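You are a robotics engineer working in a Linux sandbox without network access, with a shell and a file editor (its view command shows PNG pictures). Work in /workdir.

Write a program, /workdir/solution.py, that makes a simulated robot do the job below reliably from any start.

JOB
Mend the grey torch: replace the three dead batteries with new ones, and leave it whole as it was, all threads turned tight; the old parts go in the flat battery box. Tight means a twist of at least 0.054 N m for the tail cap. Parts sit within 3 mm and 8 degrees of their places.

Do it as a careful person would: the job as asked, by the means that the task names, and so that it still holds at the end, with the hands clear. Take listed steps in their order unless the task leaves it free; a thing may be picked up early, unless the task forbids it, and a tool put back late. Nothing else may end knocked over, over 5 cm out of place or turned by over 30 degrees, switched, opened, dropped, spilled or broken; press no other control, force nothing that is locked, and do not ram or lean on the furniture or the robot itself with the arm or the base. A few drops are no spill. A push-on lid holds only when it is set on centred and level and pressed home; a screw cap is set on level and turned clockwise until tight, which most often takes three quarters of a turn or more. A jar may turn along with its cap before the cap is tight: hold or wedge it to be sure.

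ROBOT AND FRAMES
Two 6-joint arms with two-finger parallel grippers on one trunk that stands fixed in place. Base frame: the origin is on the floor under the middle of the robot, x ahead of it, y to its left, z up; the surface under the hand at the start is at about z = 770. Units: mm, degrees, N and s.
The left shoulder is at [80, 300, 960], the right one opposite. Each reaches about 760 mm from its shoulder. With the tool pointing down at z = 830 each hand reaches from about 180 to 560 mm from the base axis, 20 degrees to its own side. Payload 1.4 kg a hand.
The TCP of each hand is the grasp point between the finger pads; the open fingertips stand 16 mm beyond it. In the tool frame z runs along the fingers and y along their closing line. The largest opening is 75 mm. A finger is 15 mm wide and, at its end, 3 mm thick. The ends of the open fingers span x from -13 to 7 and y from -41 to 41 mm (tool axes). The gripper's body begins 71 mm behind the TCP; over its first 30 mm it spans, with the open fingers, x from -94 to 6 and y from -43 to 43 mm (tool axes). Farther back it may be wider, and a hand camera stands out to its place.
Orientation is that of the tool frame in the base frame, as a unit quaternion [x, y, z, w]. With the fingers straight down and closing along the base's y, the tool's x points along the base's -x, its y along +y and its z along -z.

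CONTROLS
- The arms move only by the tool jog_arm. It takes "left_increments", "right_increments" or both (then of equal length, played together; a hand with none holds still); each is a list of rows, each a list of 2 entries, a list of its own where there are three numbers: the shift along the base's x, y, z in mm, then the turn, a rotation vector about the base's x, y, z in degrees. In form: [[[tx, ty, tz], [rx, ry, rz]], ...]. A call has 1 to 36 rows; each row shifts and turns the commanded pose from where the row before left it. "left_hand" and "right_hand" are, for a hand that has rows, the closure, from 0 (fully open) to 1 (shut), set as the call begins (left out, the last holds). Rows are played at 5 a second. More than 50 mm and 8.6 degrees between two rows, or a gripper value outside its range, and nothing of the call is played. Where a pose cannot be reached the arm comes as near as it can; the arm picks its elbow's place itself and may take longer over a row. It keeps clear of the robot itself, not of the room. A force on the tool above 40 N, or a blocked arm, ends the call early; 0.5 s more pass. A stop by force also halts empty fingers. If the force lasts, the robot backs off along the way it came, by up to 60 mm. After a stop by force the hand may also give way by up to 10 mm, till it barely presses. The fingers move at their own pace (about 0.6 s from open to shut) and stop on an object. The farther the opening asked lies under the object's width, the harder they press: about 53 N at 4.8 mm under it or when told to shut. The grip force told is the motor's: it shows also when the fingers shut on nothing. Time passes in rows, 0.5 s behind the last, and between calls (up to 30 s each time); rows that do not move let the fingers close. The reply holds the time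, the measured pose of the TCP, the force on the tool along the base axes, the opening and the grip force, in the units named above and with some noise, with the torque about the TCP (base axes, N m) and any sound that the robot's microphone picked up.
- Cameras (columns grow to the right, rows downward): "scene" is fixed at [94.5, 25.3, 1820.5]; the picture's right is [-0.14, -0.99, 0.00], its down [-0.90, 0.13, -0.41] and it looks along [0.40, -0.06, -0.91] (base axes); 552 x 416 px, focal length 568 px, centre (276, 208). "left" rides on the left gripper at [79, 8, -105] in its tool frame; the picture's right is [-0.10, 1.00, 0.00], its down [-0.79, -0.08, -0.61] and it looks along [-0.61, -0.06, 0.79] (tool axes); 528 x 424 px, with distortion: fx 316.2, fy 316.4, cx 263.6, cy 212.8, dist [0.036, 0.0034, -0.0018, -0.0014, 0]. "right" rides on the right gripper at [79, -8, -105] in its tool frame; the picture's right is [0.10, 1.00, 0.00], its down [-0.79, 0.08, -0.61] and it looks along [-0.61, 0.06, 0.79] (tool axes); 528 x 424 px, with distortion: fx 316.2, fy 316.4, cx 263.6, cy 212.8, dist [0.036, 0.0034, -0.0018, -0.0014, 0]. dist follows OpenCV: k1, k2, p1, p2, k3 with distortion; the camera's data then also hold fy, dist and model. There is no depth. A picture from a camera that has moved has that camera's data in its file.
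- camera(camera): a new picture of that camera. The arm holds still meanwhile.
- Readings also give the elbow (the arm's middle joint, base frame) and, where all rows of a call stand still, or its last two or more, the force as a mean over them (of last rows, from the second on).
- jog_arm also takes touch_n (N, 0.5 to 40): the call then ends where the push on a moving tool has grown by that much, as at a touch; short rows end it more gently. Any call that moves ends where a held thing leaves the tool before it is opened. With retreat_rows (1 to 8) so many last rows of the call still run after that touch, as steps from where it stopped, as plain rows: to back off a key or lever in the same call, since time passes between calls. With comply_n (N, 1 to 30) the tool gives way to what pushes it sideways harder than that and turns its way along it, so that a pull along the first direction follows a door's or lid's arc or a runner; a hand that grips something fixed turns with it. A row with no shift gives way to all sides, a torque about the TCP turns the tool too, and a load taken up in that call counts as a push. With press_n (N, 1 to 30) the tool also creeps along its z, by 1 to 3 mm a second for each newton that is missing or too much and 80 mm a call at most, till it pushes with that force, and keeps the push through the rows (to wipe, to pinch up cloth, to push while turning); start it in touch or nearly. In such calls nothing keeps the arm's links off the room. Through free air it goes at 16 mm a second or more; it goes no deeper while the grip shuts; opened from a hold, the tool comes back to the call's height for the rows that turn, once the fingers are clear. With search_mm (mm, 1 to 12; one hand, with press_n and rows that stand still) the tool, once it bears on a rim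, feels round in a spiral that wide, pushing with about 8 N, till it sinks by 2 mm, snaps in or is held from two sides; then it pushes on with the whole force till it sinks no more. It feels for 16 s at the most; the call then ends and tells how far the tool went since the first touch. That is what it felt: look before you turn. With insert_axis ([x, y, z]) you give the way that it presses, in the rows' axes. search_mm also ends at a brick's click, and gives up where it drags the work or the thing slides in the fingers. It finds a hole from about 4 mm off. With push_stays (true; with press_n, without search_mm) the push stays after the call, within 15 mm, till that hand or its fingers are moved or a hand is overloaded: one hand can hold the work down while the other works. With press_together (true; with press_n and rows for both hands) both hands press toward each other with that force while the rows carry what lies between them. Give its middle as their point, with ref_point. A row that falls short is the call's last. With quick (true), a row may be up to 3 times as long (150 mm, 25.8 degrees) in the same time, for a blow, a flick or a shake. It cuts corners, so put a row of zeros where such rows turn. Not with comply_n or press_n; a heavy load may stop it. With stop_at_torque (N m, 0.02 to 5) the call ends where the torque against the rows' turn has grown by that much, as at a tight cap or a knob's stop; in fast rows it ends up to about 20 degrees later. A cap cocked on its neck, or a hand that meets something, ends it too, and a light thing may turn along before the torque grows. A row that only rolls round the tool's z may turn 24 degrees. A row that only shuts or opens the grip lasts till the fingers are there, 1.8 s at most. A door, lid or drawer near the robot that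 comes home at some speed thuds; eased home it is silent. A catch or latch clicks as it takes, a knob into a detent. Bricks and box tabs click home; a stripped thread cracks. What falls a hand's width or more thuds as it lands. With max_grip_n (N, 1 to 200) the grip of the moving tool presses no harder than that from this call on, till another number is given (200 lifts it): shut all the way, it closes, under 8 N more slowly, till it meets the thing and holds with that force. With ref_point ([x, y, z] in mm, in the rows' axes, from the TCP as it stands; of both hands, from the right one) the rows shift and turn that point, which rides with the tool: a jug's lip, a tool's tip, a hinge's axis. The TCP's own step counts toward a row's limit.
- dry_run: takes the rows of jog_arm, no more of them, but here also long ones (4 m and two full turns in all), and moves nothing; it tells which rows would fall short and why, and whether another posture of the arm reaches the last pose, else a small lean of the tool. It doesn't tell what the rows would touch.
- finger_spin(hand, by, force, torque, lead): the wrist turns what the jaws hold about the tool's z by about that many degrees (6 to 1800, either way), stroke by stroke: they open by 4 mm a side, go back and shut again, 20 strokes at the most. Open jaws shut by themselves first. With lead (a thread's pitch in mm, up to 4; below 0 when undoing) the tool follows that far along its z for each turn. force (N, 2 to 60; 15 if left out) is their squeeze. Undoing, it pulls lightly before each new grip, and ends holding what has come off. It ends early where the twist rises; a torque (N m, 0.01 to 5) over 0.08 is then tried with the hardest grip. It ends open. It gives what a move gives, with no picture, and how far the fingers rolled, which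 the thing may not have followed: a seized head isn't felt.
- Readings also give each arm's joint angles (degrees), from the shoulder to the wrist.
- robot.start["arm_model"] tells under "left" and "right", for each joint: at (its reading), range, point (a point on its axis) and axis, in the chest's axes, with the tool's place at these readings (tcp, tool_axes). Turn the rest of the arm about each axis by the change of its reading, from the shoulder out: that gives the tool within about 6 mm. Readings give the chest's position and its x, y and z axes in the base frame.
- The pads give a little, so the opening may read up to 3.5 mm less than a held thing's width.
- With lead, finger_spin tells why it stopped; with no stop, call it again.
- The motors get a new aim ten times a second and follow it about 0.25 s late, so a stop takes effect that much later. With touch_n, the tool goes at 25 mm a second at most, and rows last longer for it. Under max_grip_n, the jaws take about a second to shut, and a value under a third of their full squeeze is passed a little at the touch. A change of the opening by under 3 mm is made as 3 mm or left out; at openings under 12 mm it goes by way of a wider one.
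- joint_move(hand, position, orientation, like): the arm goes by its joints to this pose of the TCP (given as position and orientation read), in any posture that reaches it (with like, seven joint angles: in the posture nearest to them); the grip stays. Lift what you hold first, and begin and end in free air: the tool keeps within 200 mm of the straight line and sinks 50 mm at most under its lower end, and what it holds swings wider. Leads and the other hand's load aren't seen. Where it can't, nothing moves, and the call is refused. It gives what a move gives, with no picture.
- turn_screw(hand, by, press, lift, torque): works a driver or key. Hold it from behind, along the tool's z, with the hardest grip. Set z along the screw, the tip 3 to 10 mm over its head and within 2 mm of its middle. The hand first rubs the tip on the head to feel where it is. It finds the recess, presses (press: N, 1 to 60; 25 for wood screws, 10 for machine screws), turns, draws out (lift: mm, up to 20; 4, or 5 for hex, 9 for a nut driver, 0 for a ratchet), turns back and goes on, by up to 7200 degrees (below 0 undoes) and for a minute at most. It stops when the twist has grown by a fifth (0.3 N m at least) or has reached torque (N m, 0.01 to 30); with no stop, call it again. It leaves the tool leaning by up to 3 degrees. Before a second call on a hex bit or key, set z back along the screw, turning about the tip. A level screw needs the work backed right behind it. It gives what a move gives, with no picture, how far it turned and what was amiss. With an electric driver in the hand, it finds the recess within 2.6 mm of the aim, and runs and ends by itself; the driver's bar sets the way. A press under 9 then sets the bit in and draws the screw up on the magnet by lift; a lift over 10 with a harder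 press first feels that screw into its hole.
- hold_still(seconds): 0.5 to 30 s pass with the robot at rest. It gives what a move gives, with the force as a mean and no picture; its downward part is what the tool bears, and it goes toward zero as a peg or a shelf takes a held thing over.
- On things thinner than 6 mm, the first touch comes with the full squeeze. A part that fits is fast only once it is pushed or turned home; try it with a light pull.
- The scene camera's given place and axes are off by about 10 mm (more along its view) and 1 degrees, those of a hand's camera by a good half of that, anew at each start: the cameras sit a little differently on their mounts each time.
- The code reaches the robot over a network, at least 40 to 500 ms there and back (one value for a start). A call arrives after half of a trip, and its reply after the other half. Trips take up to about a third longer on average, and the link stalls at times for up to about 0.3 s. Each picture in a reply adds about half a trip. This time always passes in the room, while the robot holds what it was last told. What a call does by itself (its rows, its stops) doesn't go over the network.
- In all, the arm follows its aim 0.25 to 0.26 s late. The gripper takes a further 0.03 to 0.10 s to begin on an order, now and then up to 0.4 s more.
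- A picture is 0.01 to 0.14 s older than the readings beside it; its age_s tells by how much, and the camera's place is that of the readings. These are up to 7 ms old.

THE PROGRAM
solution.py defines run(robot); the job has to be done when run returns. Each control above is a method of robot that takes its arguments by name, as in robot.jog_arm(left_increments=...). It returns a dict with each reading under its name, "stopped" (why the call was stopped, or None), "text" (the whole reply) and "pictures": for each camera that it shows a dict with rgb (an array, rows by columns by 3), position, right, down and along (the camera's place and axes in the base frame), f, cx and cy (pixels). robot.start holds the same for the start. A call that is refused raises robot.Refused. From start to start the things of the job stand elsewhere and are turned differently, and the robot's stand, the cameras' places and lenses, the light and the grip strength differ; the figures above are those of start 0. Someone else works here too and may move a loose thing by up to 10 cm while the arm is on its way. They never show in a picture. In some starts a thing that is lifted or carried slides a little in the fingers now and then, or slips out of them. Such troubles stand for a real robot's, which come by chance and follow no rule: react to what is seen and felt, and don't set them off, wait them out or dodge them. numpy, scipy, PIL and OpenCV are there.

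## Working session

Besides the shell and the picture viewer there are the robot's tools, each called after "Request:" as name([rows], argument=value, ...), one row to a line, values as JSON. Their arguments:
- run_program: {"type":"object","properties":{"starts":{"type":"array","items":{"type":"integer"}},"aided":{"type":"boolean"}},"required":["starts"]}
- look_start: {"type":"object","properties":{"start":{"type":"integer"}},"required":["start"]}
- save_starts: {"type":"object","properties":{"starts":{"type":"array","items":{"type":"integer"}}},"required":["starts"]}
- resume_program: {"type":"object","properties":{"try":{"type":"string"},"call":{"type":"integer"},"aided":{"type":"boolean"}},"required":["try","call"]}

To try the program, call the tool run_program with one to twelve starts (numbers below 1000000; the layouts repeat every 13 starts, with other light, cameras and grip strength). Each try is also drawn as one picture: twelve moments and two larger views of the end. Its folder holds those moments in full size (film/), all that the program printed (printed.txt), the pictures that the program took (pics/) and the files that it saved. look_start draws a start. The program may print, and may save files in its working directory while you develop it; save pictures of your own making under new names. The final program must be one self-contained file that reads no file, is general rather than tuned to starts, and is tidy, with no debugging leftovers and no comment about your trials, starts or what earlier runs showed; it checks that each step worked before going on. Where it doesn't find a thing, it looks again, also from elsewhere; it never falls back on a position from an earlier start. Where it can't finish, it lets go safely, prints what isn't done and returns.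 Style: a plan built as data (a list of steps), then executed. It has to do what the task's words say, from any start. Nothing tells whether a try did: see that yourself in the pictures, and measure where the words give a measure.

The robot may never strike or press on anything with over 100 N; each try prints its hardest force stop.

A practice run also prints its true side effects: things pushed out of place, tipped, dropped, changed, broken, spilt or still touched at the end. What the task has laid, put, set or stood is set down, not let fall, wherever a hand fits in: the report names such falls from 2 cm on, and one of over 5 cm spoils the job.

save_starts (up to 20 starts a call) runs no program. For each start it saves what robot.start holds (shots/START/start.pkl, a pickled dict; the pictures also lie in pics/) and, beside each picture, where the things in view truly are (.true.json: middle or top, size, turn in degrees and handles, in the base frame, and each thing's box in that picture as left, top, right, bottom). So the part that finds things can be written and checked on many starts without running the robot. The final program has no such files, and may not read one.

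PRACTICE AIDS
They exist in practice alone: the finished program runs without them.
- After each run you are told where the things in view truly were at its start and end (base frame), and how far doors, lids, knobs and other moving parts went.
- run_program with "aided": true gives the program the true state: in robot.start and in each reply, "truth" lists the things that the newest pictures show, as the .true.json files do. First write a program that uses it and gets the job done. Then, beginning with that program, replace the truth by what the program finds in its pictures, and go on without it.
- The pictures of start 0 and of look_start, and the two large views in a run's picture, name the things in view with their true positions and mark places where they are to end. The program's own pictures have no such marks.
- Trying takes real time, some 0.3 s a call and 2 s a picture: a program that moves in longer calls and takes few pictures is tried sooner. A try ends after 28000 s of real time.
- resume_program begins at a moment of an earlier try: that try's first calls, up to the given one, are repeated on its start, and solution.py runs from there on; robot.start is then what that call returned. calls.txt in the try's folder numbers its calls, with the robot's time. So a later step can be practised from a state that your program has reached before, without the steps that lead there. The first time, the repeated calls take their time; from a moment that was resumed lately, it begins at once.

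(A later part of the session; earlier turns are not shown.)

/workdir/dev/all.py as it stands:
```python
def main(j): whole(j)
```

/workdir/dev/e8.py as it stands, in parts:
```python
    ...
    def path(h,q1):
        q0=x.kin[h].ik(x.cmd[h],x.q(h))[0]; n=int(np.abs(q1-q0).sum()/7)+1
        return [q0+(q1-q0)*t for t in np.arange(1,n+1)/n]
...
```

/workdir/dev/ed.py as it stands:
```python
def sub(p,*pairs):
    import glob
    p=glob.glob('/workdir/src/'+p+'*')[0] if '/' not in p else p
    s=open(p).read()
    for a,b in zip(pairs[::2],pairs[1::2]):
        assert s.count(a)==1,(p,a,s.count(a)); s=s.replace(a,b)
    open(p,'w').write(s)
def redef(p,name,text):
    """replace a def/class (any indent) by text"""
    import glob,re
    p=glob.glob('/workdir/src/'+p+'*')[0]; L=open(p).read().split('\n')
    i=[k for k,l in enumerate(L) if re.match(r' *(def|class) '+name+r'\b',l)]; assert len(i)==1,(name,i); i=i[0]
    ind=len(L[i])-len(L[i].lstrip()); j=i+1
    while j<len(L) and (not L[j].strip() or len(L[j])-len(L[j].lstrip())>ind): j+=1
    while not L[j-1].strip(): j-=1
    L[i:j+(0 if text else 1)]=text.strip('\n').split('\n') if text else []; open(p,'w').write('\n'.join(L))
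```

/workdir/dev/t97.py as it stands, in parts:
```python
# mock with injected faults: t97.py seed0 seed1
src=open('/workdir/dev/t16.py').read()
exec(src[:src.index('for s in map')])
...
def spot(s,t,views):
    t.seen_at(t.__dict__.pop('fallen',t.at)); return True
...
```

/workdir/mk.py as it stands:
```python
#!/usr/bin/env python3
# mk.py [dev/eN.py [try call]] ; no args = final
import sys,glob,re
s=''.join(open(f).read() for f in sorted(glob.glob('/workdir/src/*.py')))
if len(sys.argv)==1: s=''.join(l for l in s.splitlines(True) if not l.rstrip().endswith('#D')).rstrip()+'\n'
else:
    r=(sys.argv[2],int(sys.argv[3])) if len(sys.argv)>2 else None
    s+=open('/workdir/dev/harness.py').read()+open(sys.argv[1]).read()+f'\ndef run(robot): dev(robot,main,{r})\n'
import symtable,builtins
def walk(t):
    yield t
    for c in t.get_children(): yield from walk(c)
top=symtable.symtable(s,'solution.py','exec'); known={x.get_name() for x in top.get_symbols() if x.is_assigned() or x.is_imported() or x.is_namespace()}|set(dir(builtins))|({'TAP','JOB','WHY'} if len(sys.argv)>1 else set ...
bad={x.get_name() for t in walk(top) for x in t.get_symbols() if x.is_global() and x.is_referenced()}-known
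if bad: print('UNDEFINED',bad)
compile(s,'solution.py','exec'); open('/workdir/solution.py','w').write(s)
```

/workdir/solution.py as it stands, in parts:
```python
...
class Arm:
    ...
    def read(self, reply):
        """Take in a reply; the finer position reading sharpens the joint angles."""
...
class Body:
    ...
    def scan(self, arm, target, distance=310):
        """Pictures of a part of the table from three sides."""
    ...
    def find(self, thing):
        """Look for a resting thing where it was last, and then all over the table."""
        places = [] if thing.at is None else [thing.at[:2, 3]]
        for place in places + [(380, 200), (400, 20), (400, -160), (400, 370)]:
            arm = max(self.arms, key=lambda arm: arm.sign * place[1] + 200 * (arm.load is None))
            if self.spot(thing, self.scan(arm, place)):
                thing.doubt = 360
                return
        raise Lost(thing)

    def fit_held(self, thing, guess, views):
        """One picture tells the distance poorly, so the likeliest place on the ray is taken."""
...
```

```bash
cd /workdir && cat > /tmp/e.py <<'EOF'
import sys
sys.path.insert(0,'/workdir/dev')
from ed import *
sub('64','''            arm = max(self.arms, key=lambda arm: arm.sign * place[1] + 200 * (arm.load is None))
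            if self.spot(thing, self.scan(arm, place)):
''','''            arm = max(self.arms, key=lambda arm: arm.sign * place[1] + 200 * (arm.load is None))
            try:
                views = self.scan(arm, place)
            except Trouble:
                views = self.scan(arm.other, place)
            if self.spot(thing, views):
''')
EOF
python3 /tmp/e.py && timeout 200 python3 dev/t97.py 4 5 2>&1 | cut -c1-200 | tail -20; rm -rf src_051 && cp -r src src_051; ./mk.py dev/all.py; rm -f STOP; python3 -c "import ast;ast.parse(open('solution.py').read())"; df -h /workdir | tail -1
```

```text
--- seed 4 layout 4 429
put the carrier back: slip (431, 'carrier', array([365., -45.]))
  TROUBLE 431 ['carry_out', 'put_carrier_back', 'insert_carrier', 'close_in', 'travel', 'follow', 'play']
    cost [105.2] [ 480.  -350.   884.3  -27. ]
      [('right', array([ 17.,  44.,  92.,  46., 148., -60.]), np.float64(28.0))] room [17.5]
END 4 1171 [-0.  1.  3.]
/dev/vda        252G  4.4G   77G   6% /
```

Request:
run_program(starts=[78,80,81,83,84,85,86,87,88,89], aided=true)

```text
start 78: the program ran to its end; ended at 1329 s after 645 calls; force stops 0; side effects: torch is still touched; picture: runs/051_start78/film.png
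truly, at the start (base frame, mm): torch middle [439.0, -51.0, 822.0], turned -120.0 degrees; new white battery middle [485.0, 164.0, 798.0], turned 160.0 degrees; new white battery middle [493.0, 120.0, 798.0], turned 160.0 degrees; new white battery middle [501.0, 76.0, 798.0], turned 160.0 degrees; tail cap middle [439.0, -51.0, 867.0], turned -120.0 degrees; flat battery box top [659.0, -355.0, 773.0], turned -75.0 degrees; drive gear middle [410.0, -305.0, 792.0], turned -90.0 degrees; storage cell middle [425.0, -253.0, 789.0], turned -90.0 degrees; middle gear middle [410.0, -370.0, 786.0], turned -90.0 degrees; storage cell middle [505.0, -253.0, 789.0], turned -90.0 degrees; small gear middle [515.0, -305.0, 788.0], turned -90.0 degrees; dynamo middle [515.0, -370.0, 791.0], turned -90.0 degrees; upper case middle [405.0, -505.0, 792.0], turned -90.0 degrees; battery stand middle [511.0, 123.0, 781.0], turned -80.0 degrees; assembly board middle [455.0, -505.0, 779.0], turned -90.0 degrees; grey torch button middle [439.0, -51.0, 875.0], slid to -0.0 (shut 0.0, open 2.0)
truly, at the end (base frame, mm): battery carrier middle [368.0, 194.0, 797.0], turned 100.0 degrees; torch middle [432.0, 142.0, 851.0], turned -22.0 degrees; new white battery middle [485.0, 164.0, 798.0], turned 160.0 degrees; new white battery middle [493.0, 120.0, 798.0], turned 160.0 degrees; new white battery middle [501.0, 76.0, 798.0], turned 160.0 degrees; tail cap middle [434.0, 421.0, 779.0], turned 159.0 degrees; dead battery middle [366.0, 201.0, 798.0], turned 39.0 degrees; dead battery middle [374.0, 192.0, 795.0], turned -25.0 degrees; dead battery middle [362.0, 190.0, 798.0], turned 9.0 degrees; flat battery box top [659.0, -355.0, 773.0], turned -75.0 degrees; grey torch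 zoom head middle [439.0, 107.0, 849.0], slid to 0.1 (shut 0.0, open 14.0); battery stand middle [511.0, 123.0, 781.0], turned -80.0 degrees; grey torch button middle [434.0, 421.0, 787.0], slid to -0.0 (shut 0.0, open 2.0); torch leaflet middle [701.0, -39.0, 903.0], turned -86.0 degrees; storage cell middle [425.0, -253.0, 789.0], turned -90.0 degrees; storage cell middle [505.0, -253.0, 789.0], turned -90.0 degrees
truly, parts that move: grey torch button slides from 0 (shut) to 2 (open) mm: -0 at the start, -0 to -0 on the way, -0 at the end; grey torch zoom head slides from 0 (shut) to 14 (open) mm: 0 at the start, 0 to 0.1 on the way, 0.1 at the end

start 80: the program ran to its end; ended at 1930 s after 1178 calls; force stops 0; side effects: none; picture: runs/051_start80/film.png
truly, at the start (base frame, mm): torch middle [351.0, 87.0, 822.0], turned -59.0 degrees; new white battery middle [325.0, 300.0, 798.0], turned 153.0 degrees; new white battery middle [328.0, 255.0, 798.0], turned 153.0 degrees; new white battery middle [330.0, 210.0, 798.0], turned 153.0 degrees; tail cap middle [351.0, 87.0, 867.0], turned -59.0 degrees; lower case middle [365.0, -355.0, 796.0], turned -90.0 degrees; battery stand middle [346.0, 256.0, 781.0], turned -87.0 degrees; dynamo middle [365.0, -220.0, 791.0], turned -90.0 degrees; untested alkaline battery middle [489.0, -317.0, 779.0], turned 157.0 degrees; test battery box middle [492.0, -330.0, 791.0], turned -95.0 degrees; untested alkaline battery middle [500.0, -295.0, 779.0], turned -3.0 degrees; untested alkaline battery middle [492.0, -356.0, 779.0], turned 17.0 degrees; assembly board middle [305.0, -355.0, 779.0], turned -90.0 degrees; upper case middle [255.0, -355.0, 792.0], turned -90.0 degrees; flat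 alkaline battery middle [498.0, -178.0, 800.0], turned -109.0 degrees; small gear middle [365.0, -155.0, 788.0], turned -90.0 degrees
truly, at the end (base frame, mm): torch middle [348.0, 89.0, 822.0], turned -175.0 degrees; tail cap middle [348.0, 89.0, 867.0], turned -21.0 degrees; dead battery middle [533.0, -182.0, 779.0], turned 124.0 degrees; dead battery middle [507.0, -211.0, 779.0], turned -150.0 degrees; upper case middle [255.0, -355.0, 792.0], turned -90.0 degrees; assembly board middle [305.0, -355.0, 779.0], turned -90.0 degrees; lower case middle [365.0, -355.0, 796.0], turned -90.0 degrees; battery stand middle [350.0, 255.0, 781.0], turned -86.0 degrees; middle gear middle [260.0, -220.0, 786.0], turned -90.0 degrees; dynamo middle [365.0, -220.0, 791.0], turned -90.0 degrees; drive gear middle [260.0, -155.0, 792.0], turned -90.0 degrees; small gear middle [365.0, -155.0, 788.0], turned -90.0 degrees; grey torch button middle [348.0, 89.0, 875.0], slid to -0.0 (shut 0.0, open 2.0); lamp board middle [365.0, -490.0, 794.0], turned -90.0 degrees; test battery box middle [492.0, -330.0, 791.0], turned -95.0 degrees; untested alkaline battery middle [489.0, -317.0, 779.0], turned 157.0 degrees
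truly, parts that move: grey torch button slides from 0 (shut) to 2 (open) mm: -0 at the start, -0 to -0 on the way, -0 at the end; grey torch zoom head slides from 0 (shut) to 14 (open) mm: 0 at the start, 0 to 0.3 on the way, 0.3 at the end; tester contact spring slides from 0 (shut) to 3 (open) mm: -0 at the start, -0 to -0 on the way, -0 at the end; grey torch carrier second contact spring slides from 0 (shut) to 3 (open) mm: 1.2 at the start, -0 to 2.3 on the way, 1.2 at the end; grey torch carrier third contact spring slides from 0 (shut) to 3 (open) mm: 1.6 at the start, -0 to 2.1 on the way, 1.1 at the end; grey torch carrier first contact spring slides from 0 (shut) to 3 (open) mm: 1.4 at the start, -0 to 2.1 on the way, 1.2 at the end; test key slides from 0 (shut) to 2 (open) mm: -0 at the start, -0 to -0 on the way, -0 at the end

start 81: the program ran to its end; ended at 1736 s after 1159 calls; force stops 0; side effects: none; picture: runs/051_start81/film.png
truly, at the start (base frame, mm): torch middle [316.0, 228.0, 822.0], turned -39.0 degrees; new white battery middle [387.0, 355.0, 798.0], turned 149.0 degrees; new white battery middle [386.0, 310.0, 798.0], turned 149.0 degrees; new white battery middle [386.0, 265.0, 798.0], turned 149.0 degrees; tail cap middle [316.0, 228.0, 867.0], turned -39.0 degrees; lower case middle [415.0, -305.0, 796.0], turned -90.0 degrees; battery stand middle [404.0, 310.0, 781.0], turned -91.0 degrees; grey torch button middle [316.0, 228.0, 875.0], slid to -0.0 (shut 0.0, open 2.0); assembly board middle [355.0, -305.0, 779.0], turned -90.0 degrees; upper case middle [305.0, -305.0, 792.0], turned -90.0 degrees; grey torch zoom head middle [316.0, 228.0, 786.0], slid to 0.0 (shut 0.0, open 14.0); dynamo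 middle [415.0, -170.0, 791.0], turned -90.0 degrees; lamp board middle [415.0, -440.0, 794.0], turned -90.0 degrees; test battery box middle [542.0, -280.0, 791.0], turned -95.0 degrees; untested alkaline battery middle [542.0, -306.0, 779.0], turned 17.0 degrees; untested alkaline battery middle [539.0, -267.0, 779.0], turned 157.0 degrees
truly, at the end (base frame, mm): torch middle [315.0, 228.0, 822.0], turned -66.0 degrees; tail cap middle [315.0, 228.0, 867.0], turned -177.0 degrees; dead battery middle [559.0, -161.0, 779.0], turned 18.0 degrees; grey torch button middle [315.0, 228.0, 875.0], slid to -0.0 (shut 0.0, open 2.0); upper case middle [305.0, -305.0, 792.0], turned -90.0 degrees; assembly board middle [355.0, -305.0, 779.0], turned -90.0 degrees; grey torch zoom head middle [315.0, 228.0, 786.0], slid to 0.3 (shut 0.0, open 14.0); battery stand middle [405.0, 310.0, 781.0], turned -90.0 degrees; lower case middle [415.0, -305.0, 796.0], turned -90.0 degrees; lamp board middle [415.0, -440.0, 794.0], turned -90.0 degrees; winding crank middle [305.0, -472.0, 790.0], turned -90.0 degrees; middle gear middle [310.0, -170.0, 786.0], turned -90.0 degrees; dynamo middle [415.0, -170.0, 791.0], turned -90.0 degrees; front lens middle [415.0, -500.0, 794.0], turned -90.0 degrees; drive gear middle [310.0, -105.0, 792.0], turned -90.0 degrees; test battery box middle [542.0, -280.0, 791.0], turned -95.0 degrees
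truly, parts that move: grey torch button slides from 0 (shut) to 2 (open) mm: -0 at the start, -0 to -0 on the way, -0 at the end; grey torch zoom head slides from 0 (shut) to 14 (open) mm: 0 at the start, 0 to 0.3 on the way, 0.3 at the end; grey torch carrier third contact spring slides from 0 (shut) to 3 (open) mm: 1.2 at the start, -0 to 2.1 on the way, 1.4 at the end; grey torch carrier first contact spring slides from 0 (shut) to 3 (open) mm: 1.5 at the start, -0 to 2.1 on the way, 1.2 at the end; grey torch carrier second contact spring slides from 0 (shut) to 3 (open) mm: 1.4 at the start, -0 to 2.2 on the way, 1.5 at the end; test key slides from 0 (shut) to 2 (open) mm: -0 at the start, -0 to -0 on the way, -0 at the end; tester contact spring slides from 0 (shut) to 3 (open) mm: -0 at the start, -0 to -0 on the way, -0 at the end

start 83: the program ran to its end; ended at 1973 s after 1273 calls; force stops 0; side effects: none; picture: runs/051_start83/film.png
truly, at the start (base frame, mm): torch middle [366.0, 173.0, 822.0], turned -62.0 degrees; new white battery middle [423.0, 131.0, 798.0], turned 154.0 degrees; new white battery middle [426.0, 86.0, 798.0], turned 154.0 degrees; new white battery middle [429.0, 41.0, 798.0], turned 154.0 degrees; tail cap middle [366.0, 173.0, 867.0], turned -62.0 degrees; flat battery box top [597.0, -340.0, 773.0], turned -89.0 degrees; drive gear middle [360.0, -305.0, 792.0], turned -90.0 degrees; storage cell middle [375.0, -253.0, 789.0], turned -90.0 degrees; storage cell middle [455.0, -253.0, 789.0], turned -90.0 degrees; small gear middle [465.0, -305.0, 788.0], turned -90.0 degrees; middle gear middle [360.0, -370.0, 786.0], turned -90.0 degrees; grey torch button middle [366.0, 173.0, 875.0],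 slid to -0.0 (shut 0.0, open 2.0); dynamo middle [465.0, -370.0, 791.0], turned -90.0 degrees; grey torch zoom head middle [366.0, 173.0, 786.0], slid to 0.0 (shut 0.0, open 14.0); flat alkaline battery middle [598.0, -340.0, 800.0], turned -139.0 degrees; upper case middle [355.0, -505.0, 792.0], turned -90.0 degrees
truly, at the end (base frame, mm): torch middle [367.0, 176.0, 822.0], turned -62.0 degrees; tail cap middle [367.0, 176.0, 867.0], turned 95.0 degrees; dead battery middle [625.0, -360.0, 779.0], turned 95.0 degrees; dead battery middle [590.0, -305.0, 779.0], turned 11.0 degrees; dead battery middle [592.0, -378.0, 779.0], turned -2.0 degrees; flat battery box top [597.0, -340.0, 773.0], turned -89.0 degrees; grey torch button middle [367.0, 176.0, 875.0], slid to -0.0 (shut 0.0, open 2.0); drive gear middle [360.0, -305.0, 792.0], turned -90.0 degrees; middle gear middle [360.0, -370.0, 786.0], turned -90.0 degrees; storage cell middle [375.0, -253.0, 789.0], turned -90.0 degrees; grey torch zoom head middle [367.0, 176.0, 786.0], slid to 0.2 (shut 0.0, open 14.0); storage cell middle [455.0, -253.0, 789.0], turned -90.0 degrees; small gear middle [465.0, -305.0, 788.0], turned -90.0 degrees; dynamo middle [465.0, -370.0, 791.0], turned -90.0 degrees; upper case middle [355.0, -505.0, 792.0], turned -90.0 degrees; assembly board middle [405.0, -505.0, 779.0], turned -90.0 degrees
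truly, parts that move: grey torch button slides from 0 (shut) to 2 (open) mm: -0 at the start, -0 to -0 on the way, -0 at the end; grey torch zoom head slides from 0 (shut) to 14 (open) mm: 0 at the start, 0 to 0.3 on the way, 0.2 at the end; grey torch carrier second contact spring slides from 0 (shut) to 3 (open) mm: 1.2 at the start, -0 to 2.3 on the way, 1.5 at the end; grey torch carrier third contact spring slides from 0 (shut) to 3 (open) mm: 1.4 at the start, -0 to 2.2 on the way, 1.3 at the end; grey torch carrier first contact spring slides from 0 (shut) to 3 (open) mm: 1.5 at the start, -0 to 2.2 on the way, 1.2 at the end; test key slides from 0 (shut) to 2 (open) mm: -0 at the start, -0 to -0 on the way, -0 at the end

start 84: the program ran to its end; ended at 2017 s after 1339 calls; force stops 0; side effects: none; picture: runs/051_start84/film.png
truly, at the start (base frame, mm): torch middle [454.0, -13.0, 822.0], turned -92.0 degrees; new white battery middle [399.0, 288.0, 798.0], turned 151.0 degrees; new white battery middle [400.0, 243.0, 798.0], turned 151.0 degrees; new white battery middle [401.0, 198.0, 798.0], turned 151.0 degrees; tail cap middle [454.0, -13.0, 867.0], turned -92.0 degrees; lower case middle [415.0, -355.0, 796.0], turned -90.0 degrees; battery stand middle [418.0, 243.0, 781.0], turned -89.0 degrees; dynamo middle [415.0, -220.0, 791.0], turned -90.0 degrees; assembly board middle [355.0, -355.0, 779.0], turned -90.0 degrees; upper case middle [305.0, -355.0, 792.0], turned -90.0 degrees; middle gear middle [310.0, -220.0, 786.0], turned -90.0 degrees; small gear middle [415.0, -155.0, 788.0], turned -90.0 degrees; untested alkaline battery middle [539.0, -317.0, 779.0], turned 157.0 degrees; test battery box middle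 [542.0, -330.0, 791.0], turned -95.0 degrees; untested alkaline battery middle [550.0, -295.0, 779.0], turned -3.0 degrees; untested alkaline battery middle [542.0, -356.0, 779.0], turned 17.0 degrees
truly, at the end (base frame, mm): torch middle [454.0, -12.0, 823.0], turned 26.0 degrees; tail cap middle [454.0, -12.0, 868.0], turned 153.0 degrees; dead battery middle [593.0, -208.0, 779.0], turned -97.0 degrees; dead battery middle [573.0, -151.0, 779.0], turned -174.0 degrees; upper case middle [305.0, -355.0, 792.0], turned -90.0 degrees; assembly board middle [355.0, -355.0, 779.0], turned -90.0 degrees; middle gear middle [310.0, -220.0, 786.0], turned -90.0 degrees; lower case middle [415.0, -355.0, 796.0], turned -90.0 degrees; dynamo middle [415.0, -220.0, 791.0], turned -90.0 degrees; battery stand middle [419.0, 242.0, 781.0], turned -88.0 degrees; drive gear middle [310.0, -155.0, 792.0], turned -90.0 degrees; small gear middle [415.0, -155.0, 788.0], turned -90.0 degrees; lamp board middle [415.0, -490.0, 794.0], turned -90.0 degrees; winding crank middle [305.0, -522.0, 790.0], turned -90.0 degrees; storage cell middle [325.0, -103.0, 789.0], turned -90.0 degrees; storage cell middle [405.0, -103.0, 789.0], turned -90.0 degrees
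truly, parts that move: grey torch button slides from 0 (shut) to 2 (open) mm: -0 at the start, -0 to -0 on the way, -0 at the end; grey torch zoom head slides from 0 (shut) to 14 (open) mm: 0 at the start, 0 to 0.5 on the way, 0.5 at the end; grey torch carrier third contact spring slides from 0 (shut) to 3 (open) mm: 1.2 at the start, -0 to 1.8 on the way, 1.2 at the end; grey torch carrier second contact spring slides from 0 (shut) to 3 (open) mm: 1.4 at the start, -0 to 2.2 on the way, 1.5 at the end; grey torch carrier first contact spring slides from 0 (shut) to 3 (open) mm: 1.2 at the start, -0 to 1.9 on the way, 1.2 at the end; test key slides from 0 (shut) to 2 (open) mm: -0 at the start, -0 to -0 on the way, -0 at the end; tester contact spring slides from 0 (shut) to 3 (open) mm: -0 at the start, -0 to -0 on the way, -0 at the end

start 85: the program ran to its end; ended at 2576 s after 1525 calls; force stops 0; side effects: torch is still touched; torch/cap is still touched; picture: runs/051_start85/film.png
truly, at the start (base frame, mm): torch middle [357.0, 90.0, 822.0], turned -37.0 degrees; new white battery middle [373.0, 336.0, 798.0], turned 141.0 degrees; new white battery middle [366.0, 291.0, 798.0], turned 141.0 degrees; new white battery middle [360.0, 247.0, 798.0], turned 141.0 degrees; tail cap middle [357.0, 90.0, 867.0], turned -37.0 degrees; flat battery box top [520.0, -107.0, 773.0], turned -76.0 degrees; lower case middle [365.0, -305.0, 796.0], turned -90.0 degrees; battery stand middle [384.0, 289.0, 781.0], turned -98.0 degrees; test battery box middle [492.0, -280.0, 791.0], turned -95.0 degrees; assembly board middle [305.0, -305.0, 779.0], turned -90.0 degrees; untested alkaline battery middle [492.0, -306.0, 779.0], turned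 17.0 degrees; untested alkaline battery middle [489.0, -267.0, 779.0], turned 157.0 degrees; untested alkaline battery middle [500.0, -245.0, 779.0], turned -3.0 degrees; dynamo middle [365.0, -170.0, 791.0], turned -90.0 degrees; lamp board middle [365.0, -440.0, 794.0], turned -90.0 degrees; upper case middle [255.0, -305.0, 792.0], turned -90.0 degrees
truly, at the end (base frame, mm): torch middle [397.0, 301.0, 889.0], turned -47.0 degrees; new white battery middle [348.0, 31.0, 775.0], turned -3.0 degrees; tail cap middle [394.0, 278.0, 928.0], turned 137.0 degrees; dead battery middle [543.0, -123.0, 779.0], turned -71.0 degrees; dead battery middle [507.0, -73.0, 779.0], turned 21.0 degrees; flat battery box top [520.0, -107.0, 773.0], turned -76.0 degrees; grey torch button middle [393.0, 274.0, 934.0], slid to -0.0 (shut 0.0, open 2.0); grey torch zoom head middle [399.0, 320.0, 857.0], slid to 1.1 (shut 0.0, open 14.0); battery stand middle [388.0, 288.0, 781.0], turned -99.0 degrees; lower case middle [365.0, -305.0, 796.0], turned -90.0 degrees; test battery box middle [492.0, -280.0, 791.0], turned -95.0 degrees; untested alkaline battery middle [489.0, -267.0, 779.0], turned 157.0 degrees; untested alkaline battery middle [500.0, -245.0, 779.0], turned -3.0 degrees; dynamo middle [365.0, -170.0, 791.0], turned -90.0 degrees; assembly board middle [305.0, -305.0, 779.0], turned -90.0 degrees; torch leaflet middle [573.0, 182.0, 903.0], turned -92.0 degrees
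truly, parts that move: grey torch button slides from 0 (shut) to 2 (open) mm: -0 at the start, -0 to -0 on the way, -0 at the end; grey torch zoom head slides from 0 (shut) to 14 (open) mm: 0 at the start, 0 to 1.1 on the way, 1.1 at the end; grey torch carrier first contact spring slides from 0 (shut) to 3 (open) mm: 1.2 at the start, -0 to 1.8 on the way, 1.2 at the end; grey torch carrier second contact spring slides from 0 (shut) to 3 (open) mm: 1.5 at the start, -0 to 2.2 on the way, 1.2 at the end; grey torch carrier third contact spring slides from 0 (shut) to 3 (open) mm: 1.2 at the start, 1.1 to 1.5 on the way, 1.1 at the end; test key slides from 0 (shut) to 2 (open) mm: -0 at the start, -0 to -0 on the way, -0 at the end; tester contact spring slides from 0 (shut) to 3 (open) mm: -0 at the start, -0 to -0 on the way, -0 at the end

start 86: the program ran to its end; ended at 1824 s after 1200 calls; force stops 0; side effects: none; picture: runs/051_start86/film.png
truly, at the start (base frame, mm): torch middle [289.0, 167.0, 822.0], turned -109.0 degrees; new white battery middle [367.0, 214.0, 798.0], turned 139.0 degrees; new white battery middle [358.0, 169.0, 798.0], turned 139.0 degrees; tail cap middle [289.0, 167.0, 867.0], turned -109.0 degrees; flat battery box top [521.0, -308.0, 773.0], turned -81.0 degrees; dynamo middle [365.0, -320.0, 791.0], turned -90.0 degrees; small gear middle [365.0, -255.0, 788.0], turned -90.0 degrees; storage cell middle [355.0, -203.0, 789.0], turned -90.0 degrees; flat alkaline battery middle [522.0, -308.0, 800.0], turned -131.0 degrees; flat alkaline battery middle [522.0, -308.0, 789.0], turned 72.0 degrees; flat battery box middle [521.0, -308.0, 791.0], turned -81.0 degrees; flat zinc carbon battery middle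 [521.0, -308.0, 779.0], turned -111.0 degrees; battery stand middle [376.0, 166.0, 781.0], turned -100.0 degrees; middle gear middle [260.0, -320.0, 786.0], turned -90.0 degrees; untested alkaline battery middle [500.0, -395.0, 779.0], turned -3.0 degrees; drive gear middle [260.0, -255.0, 792.0], turned -90.0 degrees
truly, at the end (base frame, mm): torch middle [288.0, 167.0, 822.0], turned 59.0 degrees; tail cap middle [288.0, 167.0, 867.0], turned 147.0 degrees; dead battery middle [518.0, -343.0, 779.0], turned 15.0 degrees; dead battery middle [505.0, -273.0, 779.0], turned 16.0 degrees; dead battery middle [546.0, -324.0, 779.0], turned -79.0 degrees; grey torch button middle [288.0, 167.0, 875.0], slid to -0.0 (shut 0.0, open 2.0); middle gear middle [260.0, -320.0, 786.0], turned -90.0 degrees; dynamo middle [365.0, -320.0, 791.0], turned -90.0 degrees; drive gear middle [260.0, -255.0, 792.0], turned -90.0 degrees; small gear middle [365.0, -255.0, 788.0], turned -90.0 degrees; storage cell middle [275.0, -203.0, 789.0], turned -90.0 degrees; storage cell middle [355.0, -203.0, 789.0], turned -90.0 degrees; upper case middle [255.0, -455.0, 792.0], turned -90.0 degrees; grey torch zoom head middle [288.0, 167.0, 786.0], slid to 0.3 (shut 0.0, open 14.0); lower case middle [365.0, -455.0, 796.0], turned -90.0 degrees; assembly board middle [305.0, -455.0, 779.0], turned -90.0 degrees
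truly, parts that move: grey torch zoom head slides from 0 (shut) to 14 (open) mm: 0 at the start, 0 to 0.3 on the way, 0.3 at the end; grey torch button slides from 0 (shut) to 2 (open) mm: -0 at the start, -0 to -0 on the way, -0 at the end; grey torch carrier third contact spring slides from 0 (shut) to 3 (open) mm: 1.1 at the start, -0 to 2.2 on the way, 1.2 at the end; grey torch carrier second contact spring slides from 0 (shut) to 3 (open) mm: 1.4 at the start, -0 to 2.2 on the way, 1.5 at the end; grey torch carrier first contact spring slides from 0 (shut) to 3 (open) mm: 1.2 at the start, -0 to 2.1 on the way, 1.2 at the end; tester contact spring slides from 0 (shut) to 3 (open) mm: -0 at the start, -0 to -0 on the way, -0 at the end; test key slides from 0 (shut) to 2 (open) mm: -0 at the start, -0 to -0 on the way, -0 at the end

start 87: the program ran to its end; ended at 1741 s after 1163 calls; force stops 0; side effects: none; picture: runs/051_start87/film.png
truly, at the start (base frame, mm): torch middle [437.0, -102.0, 822.0], turned -75.0 degrees; tail cap middle [437.0, -102.0, 867.0], turned -75.0 degrees; small gear middle [365.0, -305.0, 788.0], turned -90.0 degrees; storage cell middle [355.0, -253.0, 789.0], turned -90.0 degrees; dynamo middle [365.0, -370.0, 791.0], turned -90.0 degrees; flat alkaline battery middle [510.0, -355.0, 800.0], turned -139.0 degrees; flat alkaline battery middle [510.0, -355.0, 789.0], turned 64.0 degrees; flat battery box middle [509.0, -355.0, 791.0], turned -89.0 degrees; storage cell middle [275.0, -253.0, 789.0], turned -90.0 degrees; flat zinc carbon battery middle [510.0, -355.0, 779.0], turned -120.0 degrees; drive gear middle [260.0, -305.0, 792.0], turned -90.0 degrees; middle gear middle [260.0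, -370.0, 786.0], turned -90.0 degrees; untested alkaline battery middle [489.0, -467.0, 779.0], turned 157.0 degrees; lower case middle [365.0, -505.0, 796.0], turned -90.0 degrees; test battery box middle [492.0, -480.0, 791.0], turned -95.0 degrees; grey torch zoom head middle [437.0, -102.0, 786.0], slid to 0.0 (shut 0.0, open 14.0)
truly, at the end (base frame, mm): torch middle [436.0, -102.0, 822.0], turned 131.0 degrees; tail cap middle [436.0, -102.0, 867.0], turned -14.0 degrees; dead battery middle [533.0, -376.0, 779.0], turned 91.0 degrees; dead battery middle [501.0, -320.0, 779.0], turned 5.0 degrees; dead battery middle [502.0, -384.0, 779.0], turned 5.0 degrees; flat battery box top [509.0, -355.0, 773.0], turned -89.0 degrees; drive gear middle [260.0, -305.0, 792.0], turned -90.0 degrees; storage cell middle [275.0, -253.0, 789.0], turned -90.0 degrees; middle gear middle [260.0, -370.0, 786.0], turned -90.0 degrees; small gear middle [365.0, -305.0, 788.0], turned -90.0 degrees; storage cell middle [355.0, -253.0, 789.0], turned -90.0 degrees; dynamo middle [365.0, -370.0, 791.0], turned -90.0 degrees; upper case middle [255.0, -505.0, 792.0], turned -90.0 degrees; assembly board middle [305.0, -505.0, 779.0], turned -90.0 degrees; lower case middle [365.0, -505.0, 796.0], turned -90.0 degrees; flat alkaline battery middle [510.0, -355.0, 800.0], turned -139.0 degrees
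truly, parts that move: grey torch zoom head slides from 0 (shut) to 14 (open) mm: 0 at the start, 0 to 0.5 on the way, 0.5 at the end; grey torch button slides from 0 (shut) to 2 (open) mm: -0 at the start, -0 to -0 on the way, -0 at the end; grey torch carrier second contact spring slides from 0 (shut) to 3 (open) mm: 1.2 at the start, -0 to 2 on the way, 1.5 at the end; grey torch carrier third contact spring slides from 0 (shut) to 3 (open) mm: 1.5 at the start, -0 to 2 on the way, 1.2 at the end; grey torch carrier first contact spring slides from 0 (shut) to 3 (open) mm: 1.2 at the start, -0 to 2 on the way, 1.2 at the end; tester contact spring slides from 0 (shut) to 3 (open) mm: -0 at the start, -0 to -0 on the way, -0 at the end; test key slides from 0 (shut) to 2 (open) mm: -0 at the start, -0 to -0 on the way, -0 at the end

start 88: the program ran to its end; ended at 2081 s after 1438 calls; force stops 0; side effects: none; picture: runs/051_start88/film.png
truly, at the start (base frame, mm): torch middle [355.0, 210.0, 822.0], turned -110.0 degrees; new white battery middle [420.0, 257.0, 798.0], turned 177.0 degrees; new white battery middle [440.0, 217.0, 798.0], turned 177.0 degrees; new white battery middle [461.0, 177.0, 798.0], turned 177.0 degrees; tail cap middle [355.0, 210.0, 867.0], turned -110.0 degrees; grey torch button middle [355.0, 210.0, 875.0], slid to -0.0 (shut 0.0, open 2.0); upper case middle [355.0, -355.0, 792.0], turned -90.0 degrees; assembly board middle [405.0, -355.0, 779.0], turned -90.0 degrees; lower case middle [465.0, -355.0, 796.0], turned -90.0 degrees; middle gear middle [360.0, -220.0, 786.0], turned -90.0 degrees; grey torch zoom head middle [355.0, 210.0, 786.0], slid to 0.0 (shut 0.0, open 14.0); battery stand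 middle [457.0, 225.0, 781.0], turned -63.0 degrees; dynamo middle [465.0, -220.0, 791.0], turned -90.0 degrees; drive gear middle [360.0, -155.0, 792.0], turned -90.0 degrees; small gear middle [465.0, -155.0, 788.0], turned -90.0 degrees; lamp board middle [465.0, -490.0, 794.0], turned -90.0 degrees
truly, at the end (base frame, mm): torch middle [355.0, 211.0, 822.0], turned -108.0 degrees; tail cap middle [355.0, 211.0, 867.0], turned 170.0 degrees; dead battery middle [582.0, -227.0, 779.0], turned -175.0 degrees; dead battery middle [615.0, -207.0, 779.0], turned -80.0 degrees; flat battery box top [585.0, -192.0, 773.0], turned -80.0 degrees; grey torch button middle [355.0, 211.0, 875.0], slid to -0.0 (shut 0.0, open 2.0); upper case middle [355.0, -355.0, 792.0], turned -90.0 degrees; grey torch zoom head middle [355.0, 211.0, 786.0], slid to -0.0 (shut 0.0, open 14.0); middle gear middle [360.0, -220.0, 786.0], turned -90.0 degrees; assembly board middle [405.0, -355.0, 779.0], turned -90.0 degrees; lower case middle [465.0, -355.0, 796.0], turned -90.0 degrees; drive gear middle [360.0, -155.0, 792.0], turned -90.0 degrees; battery stand middle [460.0, 222.0, 781.0], turned -65.0 degrees; dynamo middle [465.0, -220.0, 791.0], turned -90.0 degrees; winding crank middle [355.0, -522.0, 790.0], turned -90.0 degrees; storage cell middle [375.0, -103.0, 789.0], turned -90.0 degrees
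truly, parts that move: grey torch button slides from 0 (shut) to 2 (open) mm: -0 at the start, -0 to -0 on the way, -0 at the end; grey torch zoom head slides from 0 (shut) to 14 (open) mm: 0 at the start, 0 to 0.4 on the way, -0 at the end; grey torch carrier third contact spring slides from 0 (shut) to 3 (open) mm: 1.2 at the start, -0 to 2.2 on the way, 1.2 at the end; grey torch carrier second contact spring slides from 0 (shut) to 3 (open) mm: 1.4 at the start, -0 to 2 on the way, 1.8 at the end; grey torch carrier first contact spring slides from 0 (shut) to 3 (open) mm: 1.2 at the start, -0 to 2.2 on the way, 1.3 at the end; test key slides from 0 (shut) to 2 (open) mm: -0 at the start, -0 to -0 on the way, -0 at the end; tester contact spring slides from 0 (shut) to 3 (open) mm: -0 at the start, -0 to -0 on the way, -0 at the end

start 89: the program ran to its end; ended at 1936 s after 1303 calls; force stops 0; side effects: none; picture: runs/051_start89/film.png
truly, at the start (base frame, mm): torch middle [263.0, 151.0, 822.0], turned -61.0 degrees; new white battery middle [371.0, 320.0, 798.0], turned 150.0 degrees; new white battery middle [372.0, 275.0, 798.0], turned 150.0 degrees; new white battery middle [372.0, 230.0, 798.0], turned 150.0 degrees; tail cap middle [263.0, 151.0, 867.0], turned -61.0 degrees; lower case middle [365.0, -305.0, 796.0], turned -90.0 degrees; battery stand middle [390.0, 275.0, 781.0], turned -90.0 degrees; test battery box middle [492.0, -280.0, 791.0], turned -95.0 degrees; untested alkaline battery middle [492.0, -306.0, 779.0], turned 17.0 degrees; assembly board middle [305.0, -305.0, 779.0], turned -90.0 degrees; untested alkaline battery middle [489.0, -267.0, 779.0], turned 157.0 degrees; untested alkaline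 battery middle [500.0, -245.0, 779.0], turned -3.0 degrees; lamp board middle [365.0, -440.0, 794.0], turned -90.0 degrees; upper case middle [255.0, -305.0, 792.0], turned -90.0 degrees; dynamo middle [365.0, -170.0, 791.0], turned -90.0 degrees; rechargeable battery box middle [525.0, -416.0, 791.0], turned -104.0 degrees
truly, at the end (base frame, mm): torch middle [264.0, 152.0, 822.0], turned 48.0 degrees; tail cap middle [264.0, 152.0, 867.0], turned -161.0 degrees; dead battery middle [499.0, -128.0, 779.0], turned 13.0 degrees; upper case middle [255.0, -305.0, 792.0], turned -90.0 degrees; assembly board middle [305.0, -305.0, 779.0], turned -90.0 degrees; lower case middle [365.0, -305.0, 796.0], turned -90.0 degrees; grey torch button middle [264.0, 152.0, 875.0], slid to -0.0 (shut 0.0, open 2.0); lamp board middle [365.0, -440.0, 794.0], turned -90.0 degrees; battery stand middle [392.0, 274.0, 781.0], turned -91.0 degrees; winding crank middle [255.0, -472.0, 790.0], turned -90.0 degrees; middle gear middle [260.0, -170.0, 786.0], turned -90.0 degrees; dynamo middle [365.0, -170.0, 791.0], turned -90.0 degrees; grey torch zoom head middle [264.0, 152.0, 786.0], slid to 0.3 (shut 0.0, open 14.0); front lens middle [365.0, -500.0, 794.0], turned -90.0 degrees; untested alkaline battery middle [492.0, -306.0, 779.0], turned 17.0 degrees; test battery box middle [492.0, -280.0, 791.0], turned -95.0 degrees
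truly, parts that move: grey torch button slides from 0 (shut) to 2 (open) mm: -0 at the start, -0 to -0 on the way, -0 at the end; grey torch zoom head slides from 0 (shut) to 14 (open) mm: 0 at the start, 0 to 0.5 on the way, 0.3 at the end; grey torch carrier first contact spring slides from 0 (shut) to 3 (open) mm: 1.2 at the start, -0 to 2.2 on the way, 1.2 at the end; grey torch carrier second contact spring slides from 0 (shut) to 3 (open) mm: 1.2 at the start, -0 to 2.3 on the way, 1.5 at the end; grey torch carrier third contact spring slides from 0 (shut) to 3 (open) mm: 1.2 at the start, -0 to 2.2 on the way, 1.2 at the end; test key slides from 0 (shut) to 2 (open) mm: -0 at the start, -0 to -0 on the way, -0 at the end; tester contact spring slides from 0 (shut) to 3 (open) mm: -0 at the start, -0 to -0 on the way, -0 at the end
```

```bash
cd /workdir; for s in 78 80 81 83 84 85 86 87 88 89; do echo "== $s"; grep -B1 TROUBLE runs/051_start$s/log.txt | grep -v '^--' | cut -c1-170; done
```

```text
== 78
take out the carrier: the left hand got no proper hold of the carrier
  TROUBLE 243 ['carry_out', 'take_out_carrier', 'grip']
take out the carrier: the left hand got no proper hold of the carrier
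  TROUBLE 289 ['carry_out', 'take_out_carrier', 'grip']
take out the carrier: the left hand got no proper hold of the carrier
  TROUBLE 329 ['carry_out', 'take_out_carrier', 'grip']
take out the carrier: the left hand got no proper hold of the carrier
  TROUBLE 400 ['carry_out', 'take_out_carrier', 'grip']
take out the carrier: the left hand got no proper hold of the carrier
  TROUBLE 442 ['carry_out', 'take_out_carrier', 'grip']
take out the carrier: the left hand got no proper hold of the carrier
  TROUBLE 481 ['carry_out', 'take_out_carrier', 'grip']
take out the carrier: the left hand got no proper hold of the carrier
  TROUBLE 560 ['carry_out', 'take_out_carrier', 'grip']
take out the carrier: the left hand got no proper hold of the carrier
  TROUBLE 603 ['carry_out', 'take_out_carrier', 'grip']
take out the carrier: the left hand got no proper hold of the carrier
  TROUBLE 645 ['carry_out', 'take_out_carrier', 'grip']
== 80
== 81
take the torch: stopped in row 8 (left hand): the held thing left the tool; the commanded pose is now the measured one
  TROUBLE 94 ['carry_out', 'take_torch', 'pick', 'go', 'follow', 'play']
screw the tail cap tight: there is no room or reach to turn the cap
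  TROUBLE 875 ['carry_out', 'screw_cap', 'start_thread', 'present_tail', 'meet', 'choose']
== 83
take out the carrier: the left hand fell short
  TROUBLE 208 ['carry_out', 'take_out_carrier', 'close_in', 'travel', 'follow']
pull out dead cell 1: stopped in row 4 (left hand): the held thing left the tool; the commanded pose is now the measured one
  TROUBLE 377 ['carry_out', 'pull_cell', 'comes_free', 'press', 'play']
== 84
put in new cell 2: a new cell does not go into its slot
  TROUBLE 687 ['carry_out', 'put_in_cell', 'seat_cell']
== 85
pull out dead cell 2: stopped in row 5 (left hand): the held thing left the tool; the commanded pose is now the measured one
  TROUBLE 471 ['carry_out', 'pull_cell', 'comes_free', 'press', 'play']
pull out dead cell 2: stopped in row 5 (left hand): the held thing left the tool; the commanded pose is now the measured one
  TROUBLE 502 ['carry_out', 'pull_cell', 'comes_free', 'press', 'play']
pull out dead cell 2: stopped in row 5 (left hand): the held thing left the tool; the commanded pose is now the measured one
  TROUBLE 530 ['carry_out', 'pull_cell', 'comes_free', 'press', 'play']
lay dead cell 3 aside: the dead cell is not where it should be
  TROUBLE 807 ['carry_out', 'put_down', 'set_down', 'measure']
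box dead cell 3: the dead cell is not where it should be
  TROUBLE 1216 ['carry_out', 'box_cell', 'hold', 'pick', 'close_in', 'measure']
box dead cell 3: the dead cell is not where it should be
  TROUBLE 1253 ['carry_out', 'recover', 'find', 'find']
box dead cell 3: the dead cell is not where it should be
  TROUBLE 1290 ['carry_out', 'recover', 'find', 'find']
box dead cell 3: the dead cell is not where it should be
  TROUBLE 1326 ['carry_out', 'recover', 'find', 'find']
box dead cell 3: the dead cell is not where it should be
  TROUBLE 1363 ['carry_out', 'recover', 'find', 'find']
box dead cell 3: the dead cell is not where it should be
  TROUBLE 1401 ['carry_out', 'recover', 'find', 'find']
box dead cell 3: the dead cell is not where it should be
  TROUBLE 1444 ['carry_out', 'recover', 'find', 'find']
box dead cell 3: the dead cell is not where it should be
  TROUBLE 1483 ['carry_out', 'recover', 'find', 'find']
box dead cell 3: the dead cell is not where it should be
  TROUBLE 1523 ['carry_out', 'recover', 'find', 'find']
== 86
== 87
pull out dead cell 3: stopped in row 5 (left hand): the held thing left the tool; the commanded pose is now the measured one
  TROUBLE 660 ['carry_out', 'pull_cell', 'comes_free', 'press', 'play']
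== 88
box dead cell 1: the right hand cannot reach that far
  TROUBLE 1187 ['carry_out', 'box_cell', 'hold', 'pick', 'go', 'line', 'solve']
box dead cell 1: stopped in row 8 (right hand): the held thing left the tool; the commanded pose is now the measured one
  TROUBLE 1193 ['carry_out', 'box_cell', 'travel', 'follow', 'play']
stand the torch up in its place: the torch is not where it should be
  TROUBLE 1318 ['carry_out', 'stand_torch', 'put_down', 'set_down', 'measure']
stand the torch up in its place: there is no room or reach to pick up the torch
  TROUBLE 1356 ['carry_out', 'stand_torch', 'take_tail', 'hold', 'pick', 'choose_grip', 'choose']
stand the torch up in its place: there is no room or reach to pick up the torch
  TROUBLE 1403 ['carry_out', 'stand_torch', 'take_tail', 'hold', 'pick', 'choose_grip', 'choose']
== 89
put in new cell 3: a new cell does not go into its slot
  TROUBLE 802 ['carry_out', 'put_in_cell', 'seat_cell']
put in new cell 3: a new cell does not go into its slot
  TROUBLE 864 ['carry_out', 'put_in_cell', 'seat_cell']
```

```bash
cd /workdir && grep -n "" runs/051_start78/log.txt | sed -n '/mark.*set the tail cap/,/TROUBLE 289/p' | cut -c1-200 | head -80
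```

```text
55:== mark 202 t=491 set the tail cap aside 15:58 305 MB
56:  choose take out the carrier [393.57 140.   853.62 101.56   3.28 -67.02   9.87   0.8 ] 3.69
57:  measure 207 r torch [ 1.5 -1.6  2.8 -0.   0.  -0.3] 0.83
58:  measure 210 l torch [-1.5  1.1 -0.9 -0.8 -0.1 -0.6] 0.7
59:  measure 212 l torch [-0.1 -0.7 -0.  -0.1 -0.  -0.2] 0.65
60:  measure 215 l torch [-0.3  0.5  0.1 -0.2 -0.  -0.5] 0.59
61:  tilt 218 [ 3.63  8.91 -0.32 -0.96  0.53  1.12]
62:  tilt 221 [ 1.17  3.22  0.34 -0.7  -0.23  0.88]
63:  tilt 224 [ 0.15  5.34  1.57 -0.79 -0.24  1.04]
64:  tilt 227 [-6.43 14.22  5.38 -1.37 -0.91  0.58]
65:  tilt 229 [-1.11 13.16  3.27 -1.08 -0.64  0.06]
66:  tilt 232 [-1.84  7.54  3.62 -1.03 -0.35  0.25]
67:  measure 236 l torch [ 0.7 -0.6 -0.2  0.5  0.1  0.6] 0.78
68:  grip 0.0
69:take out the carrier: the left hand got no proper hold of the carrier
70:  TROUBLE 243 ['carry_out', 'take_out_carrier', 'grip']
71:  choose take out the carrier [429.27  98.79 928.54  83.71   4.53 -81.01 -24.54   0.83] 2.42
72:  measure 253 r torch [ 0.6 -0.4  0.7 -0.  -0.1  0.6] 0.97
73:  measure 256 l torch [ 0.6  0.8 -0.3 -0.1  0.  -0.7] 0.98
74:  measure 260 l torch [ 0.  -0.2  0.   0.   0.  -0.2] 1.04
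75:  measure 262 l torch [-0.  -0.3 -0.  -0.3  0.  -0.3] 0.85
76:  tilt 270 [ 2.6   8.56 -2.62 -0.82  0.38  0.91]
77:  tilt 272 [-0.44  6.03 -1.97 -0.18 -0.09  0.68]
78:  tilt 274 [ 0.78  0.27  0.17 -0.18 -0.12  0.03]
79:  tilt 275 [-2.49  6.57  2.73 -0.02 -0.08  0.61]
80:  tilt 277 [-0.62  5.32  2.2  -0.48 -0.14  0.38]
81:  tilt 279 [ 0.36  6.29  1.55 -0.36 -0.22  0.74]
82:  measure 282 l torch [-0.2 -0.3 -0.1  0.2 -0.   0.6] 1.0
83:  grip 0.0
84:take out the carrier: the left hand got no proper hold of the carrier
85:  TROUBLE 289 ['carry_out', 'take_out_carrier', 'grip']
```

```bash
cd /workdir && cat sv.py; cat dev/t72.py; cat dev/t80.py
```

```text
#!/usr/bin/env python3
# sv.py run [size scale cols] n...   views of a run -> v/a.png (size 0 = whole)
exec(open('/workdir/dev/off.py').read())
sheet([np.zeros((8,8,3))]); V=views(sys.argv[1]); size,sc,cols=int(sys.argv[2]),float(sys.argv[3]),int(sys.argv[4]); K=sorted(V); ns=[]
for a in sys.argv[5:] or [':']:
    if ':' in a: ns+=eval(f'K[{a}]')
    elif '..' in a: lo,hi=map(int,a.split('..')); ns+=[k for k in K if lo<=k<=hi]
    else: ns.append(int(a))
sheet([crop(V[n],None,size,sc) if size else cv2.resize(V[n].rgb,None,fx=sc,fy=sc,interpolation=cv2.INTER_AREA) for n in ns],cols,labels=[f'{n}{V[n].side[0]}' for n in ns])
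exec(open('/workdir/dev/off.py').read())
run=sys.argv[1]; name=sys.argv[2]; lo,hi=int(sys.argv[3]),int(sys.argv[4])
V=views(run); last=None
for n in sorted(V):
    if lo<=n<=hi:
        c=[(t['centre'],t.get('yaw'),t.get('tilt')) for t in V[n].truth if t['name']==name]
        if c and c!=last: print(n,V[n].side[0],c); last=c
exec(open('/workdir/dev/off.py').read())
def calls(run,lo,hi,side='left'):
    print('==',run)
    for n,name,kw,r in load(f'/workdir/runs/{run}/log.pkl'):
        if lo<=n<=hi and name!='camera': print(n,r.get('time'),'w',r.get(side+'_grip_width'),r.get(side+'_grasp_force'),r.get(side+'_position'),r.get('left_wrist_force'),r.get('right_wrist_force'),[(k[0],len(v)) for k,v in kw.items() if 'incr' in k],kw.get('max_grip_n') or '',[l for l in r['text'].split('\n') if 'heard' in l] or '')
if __name__=='__main__':
    a=sys.argv[1:]
    for k in range(0,len(a),4): calls(a[k],int(a[k+1]),int(a[k+2]),a[k+3])
```

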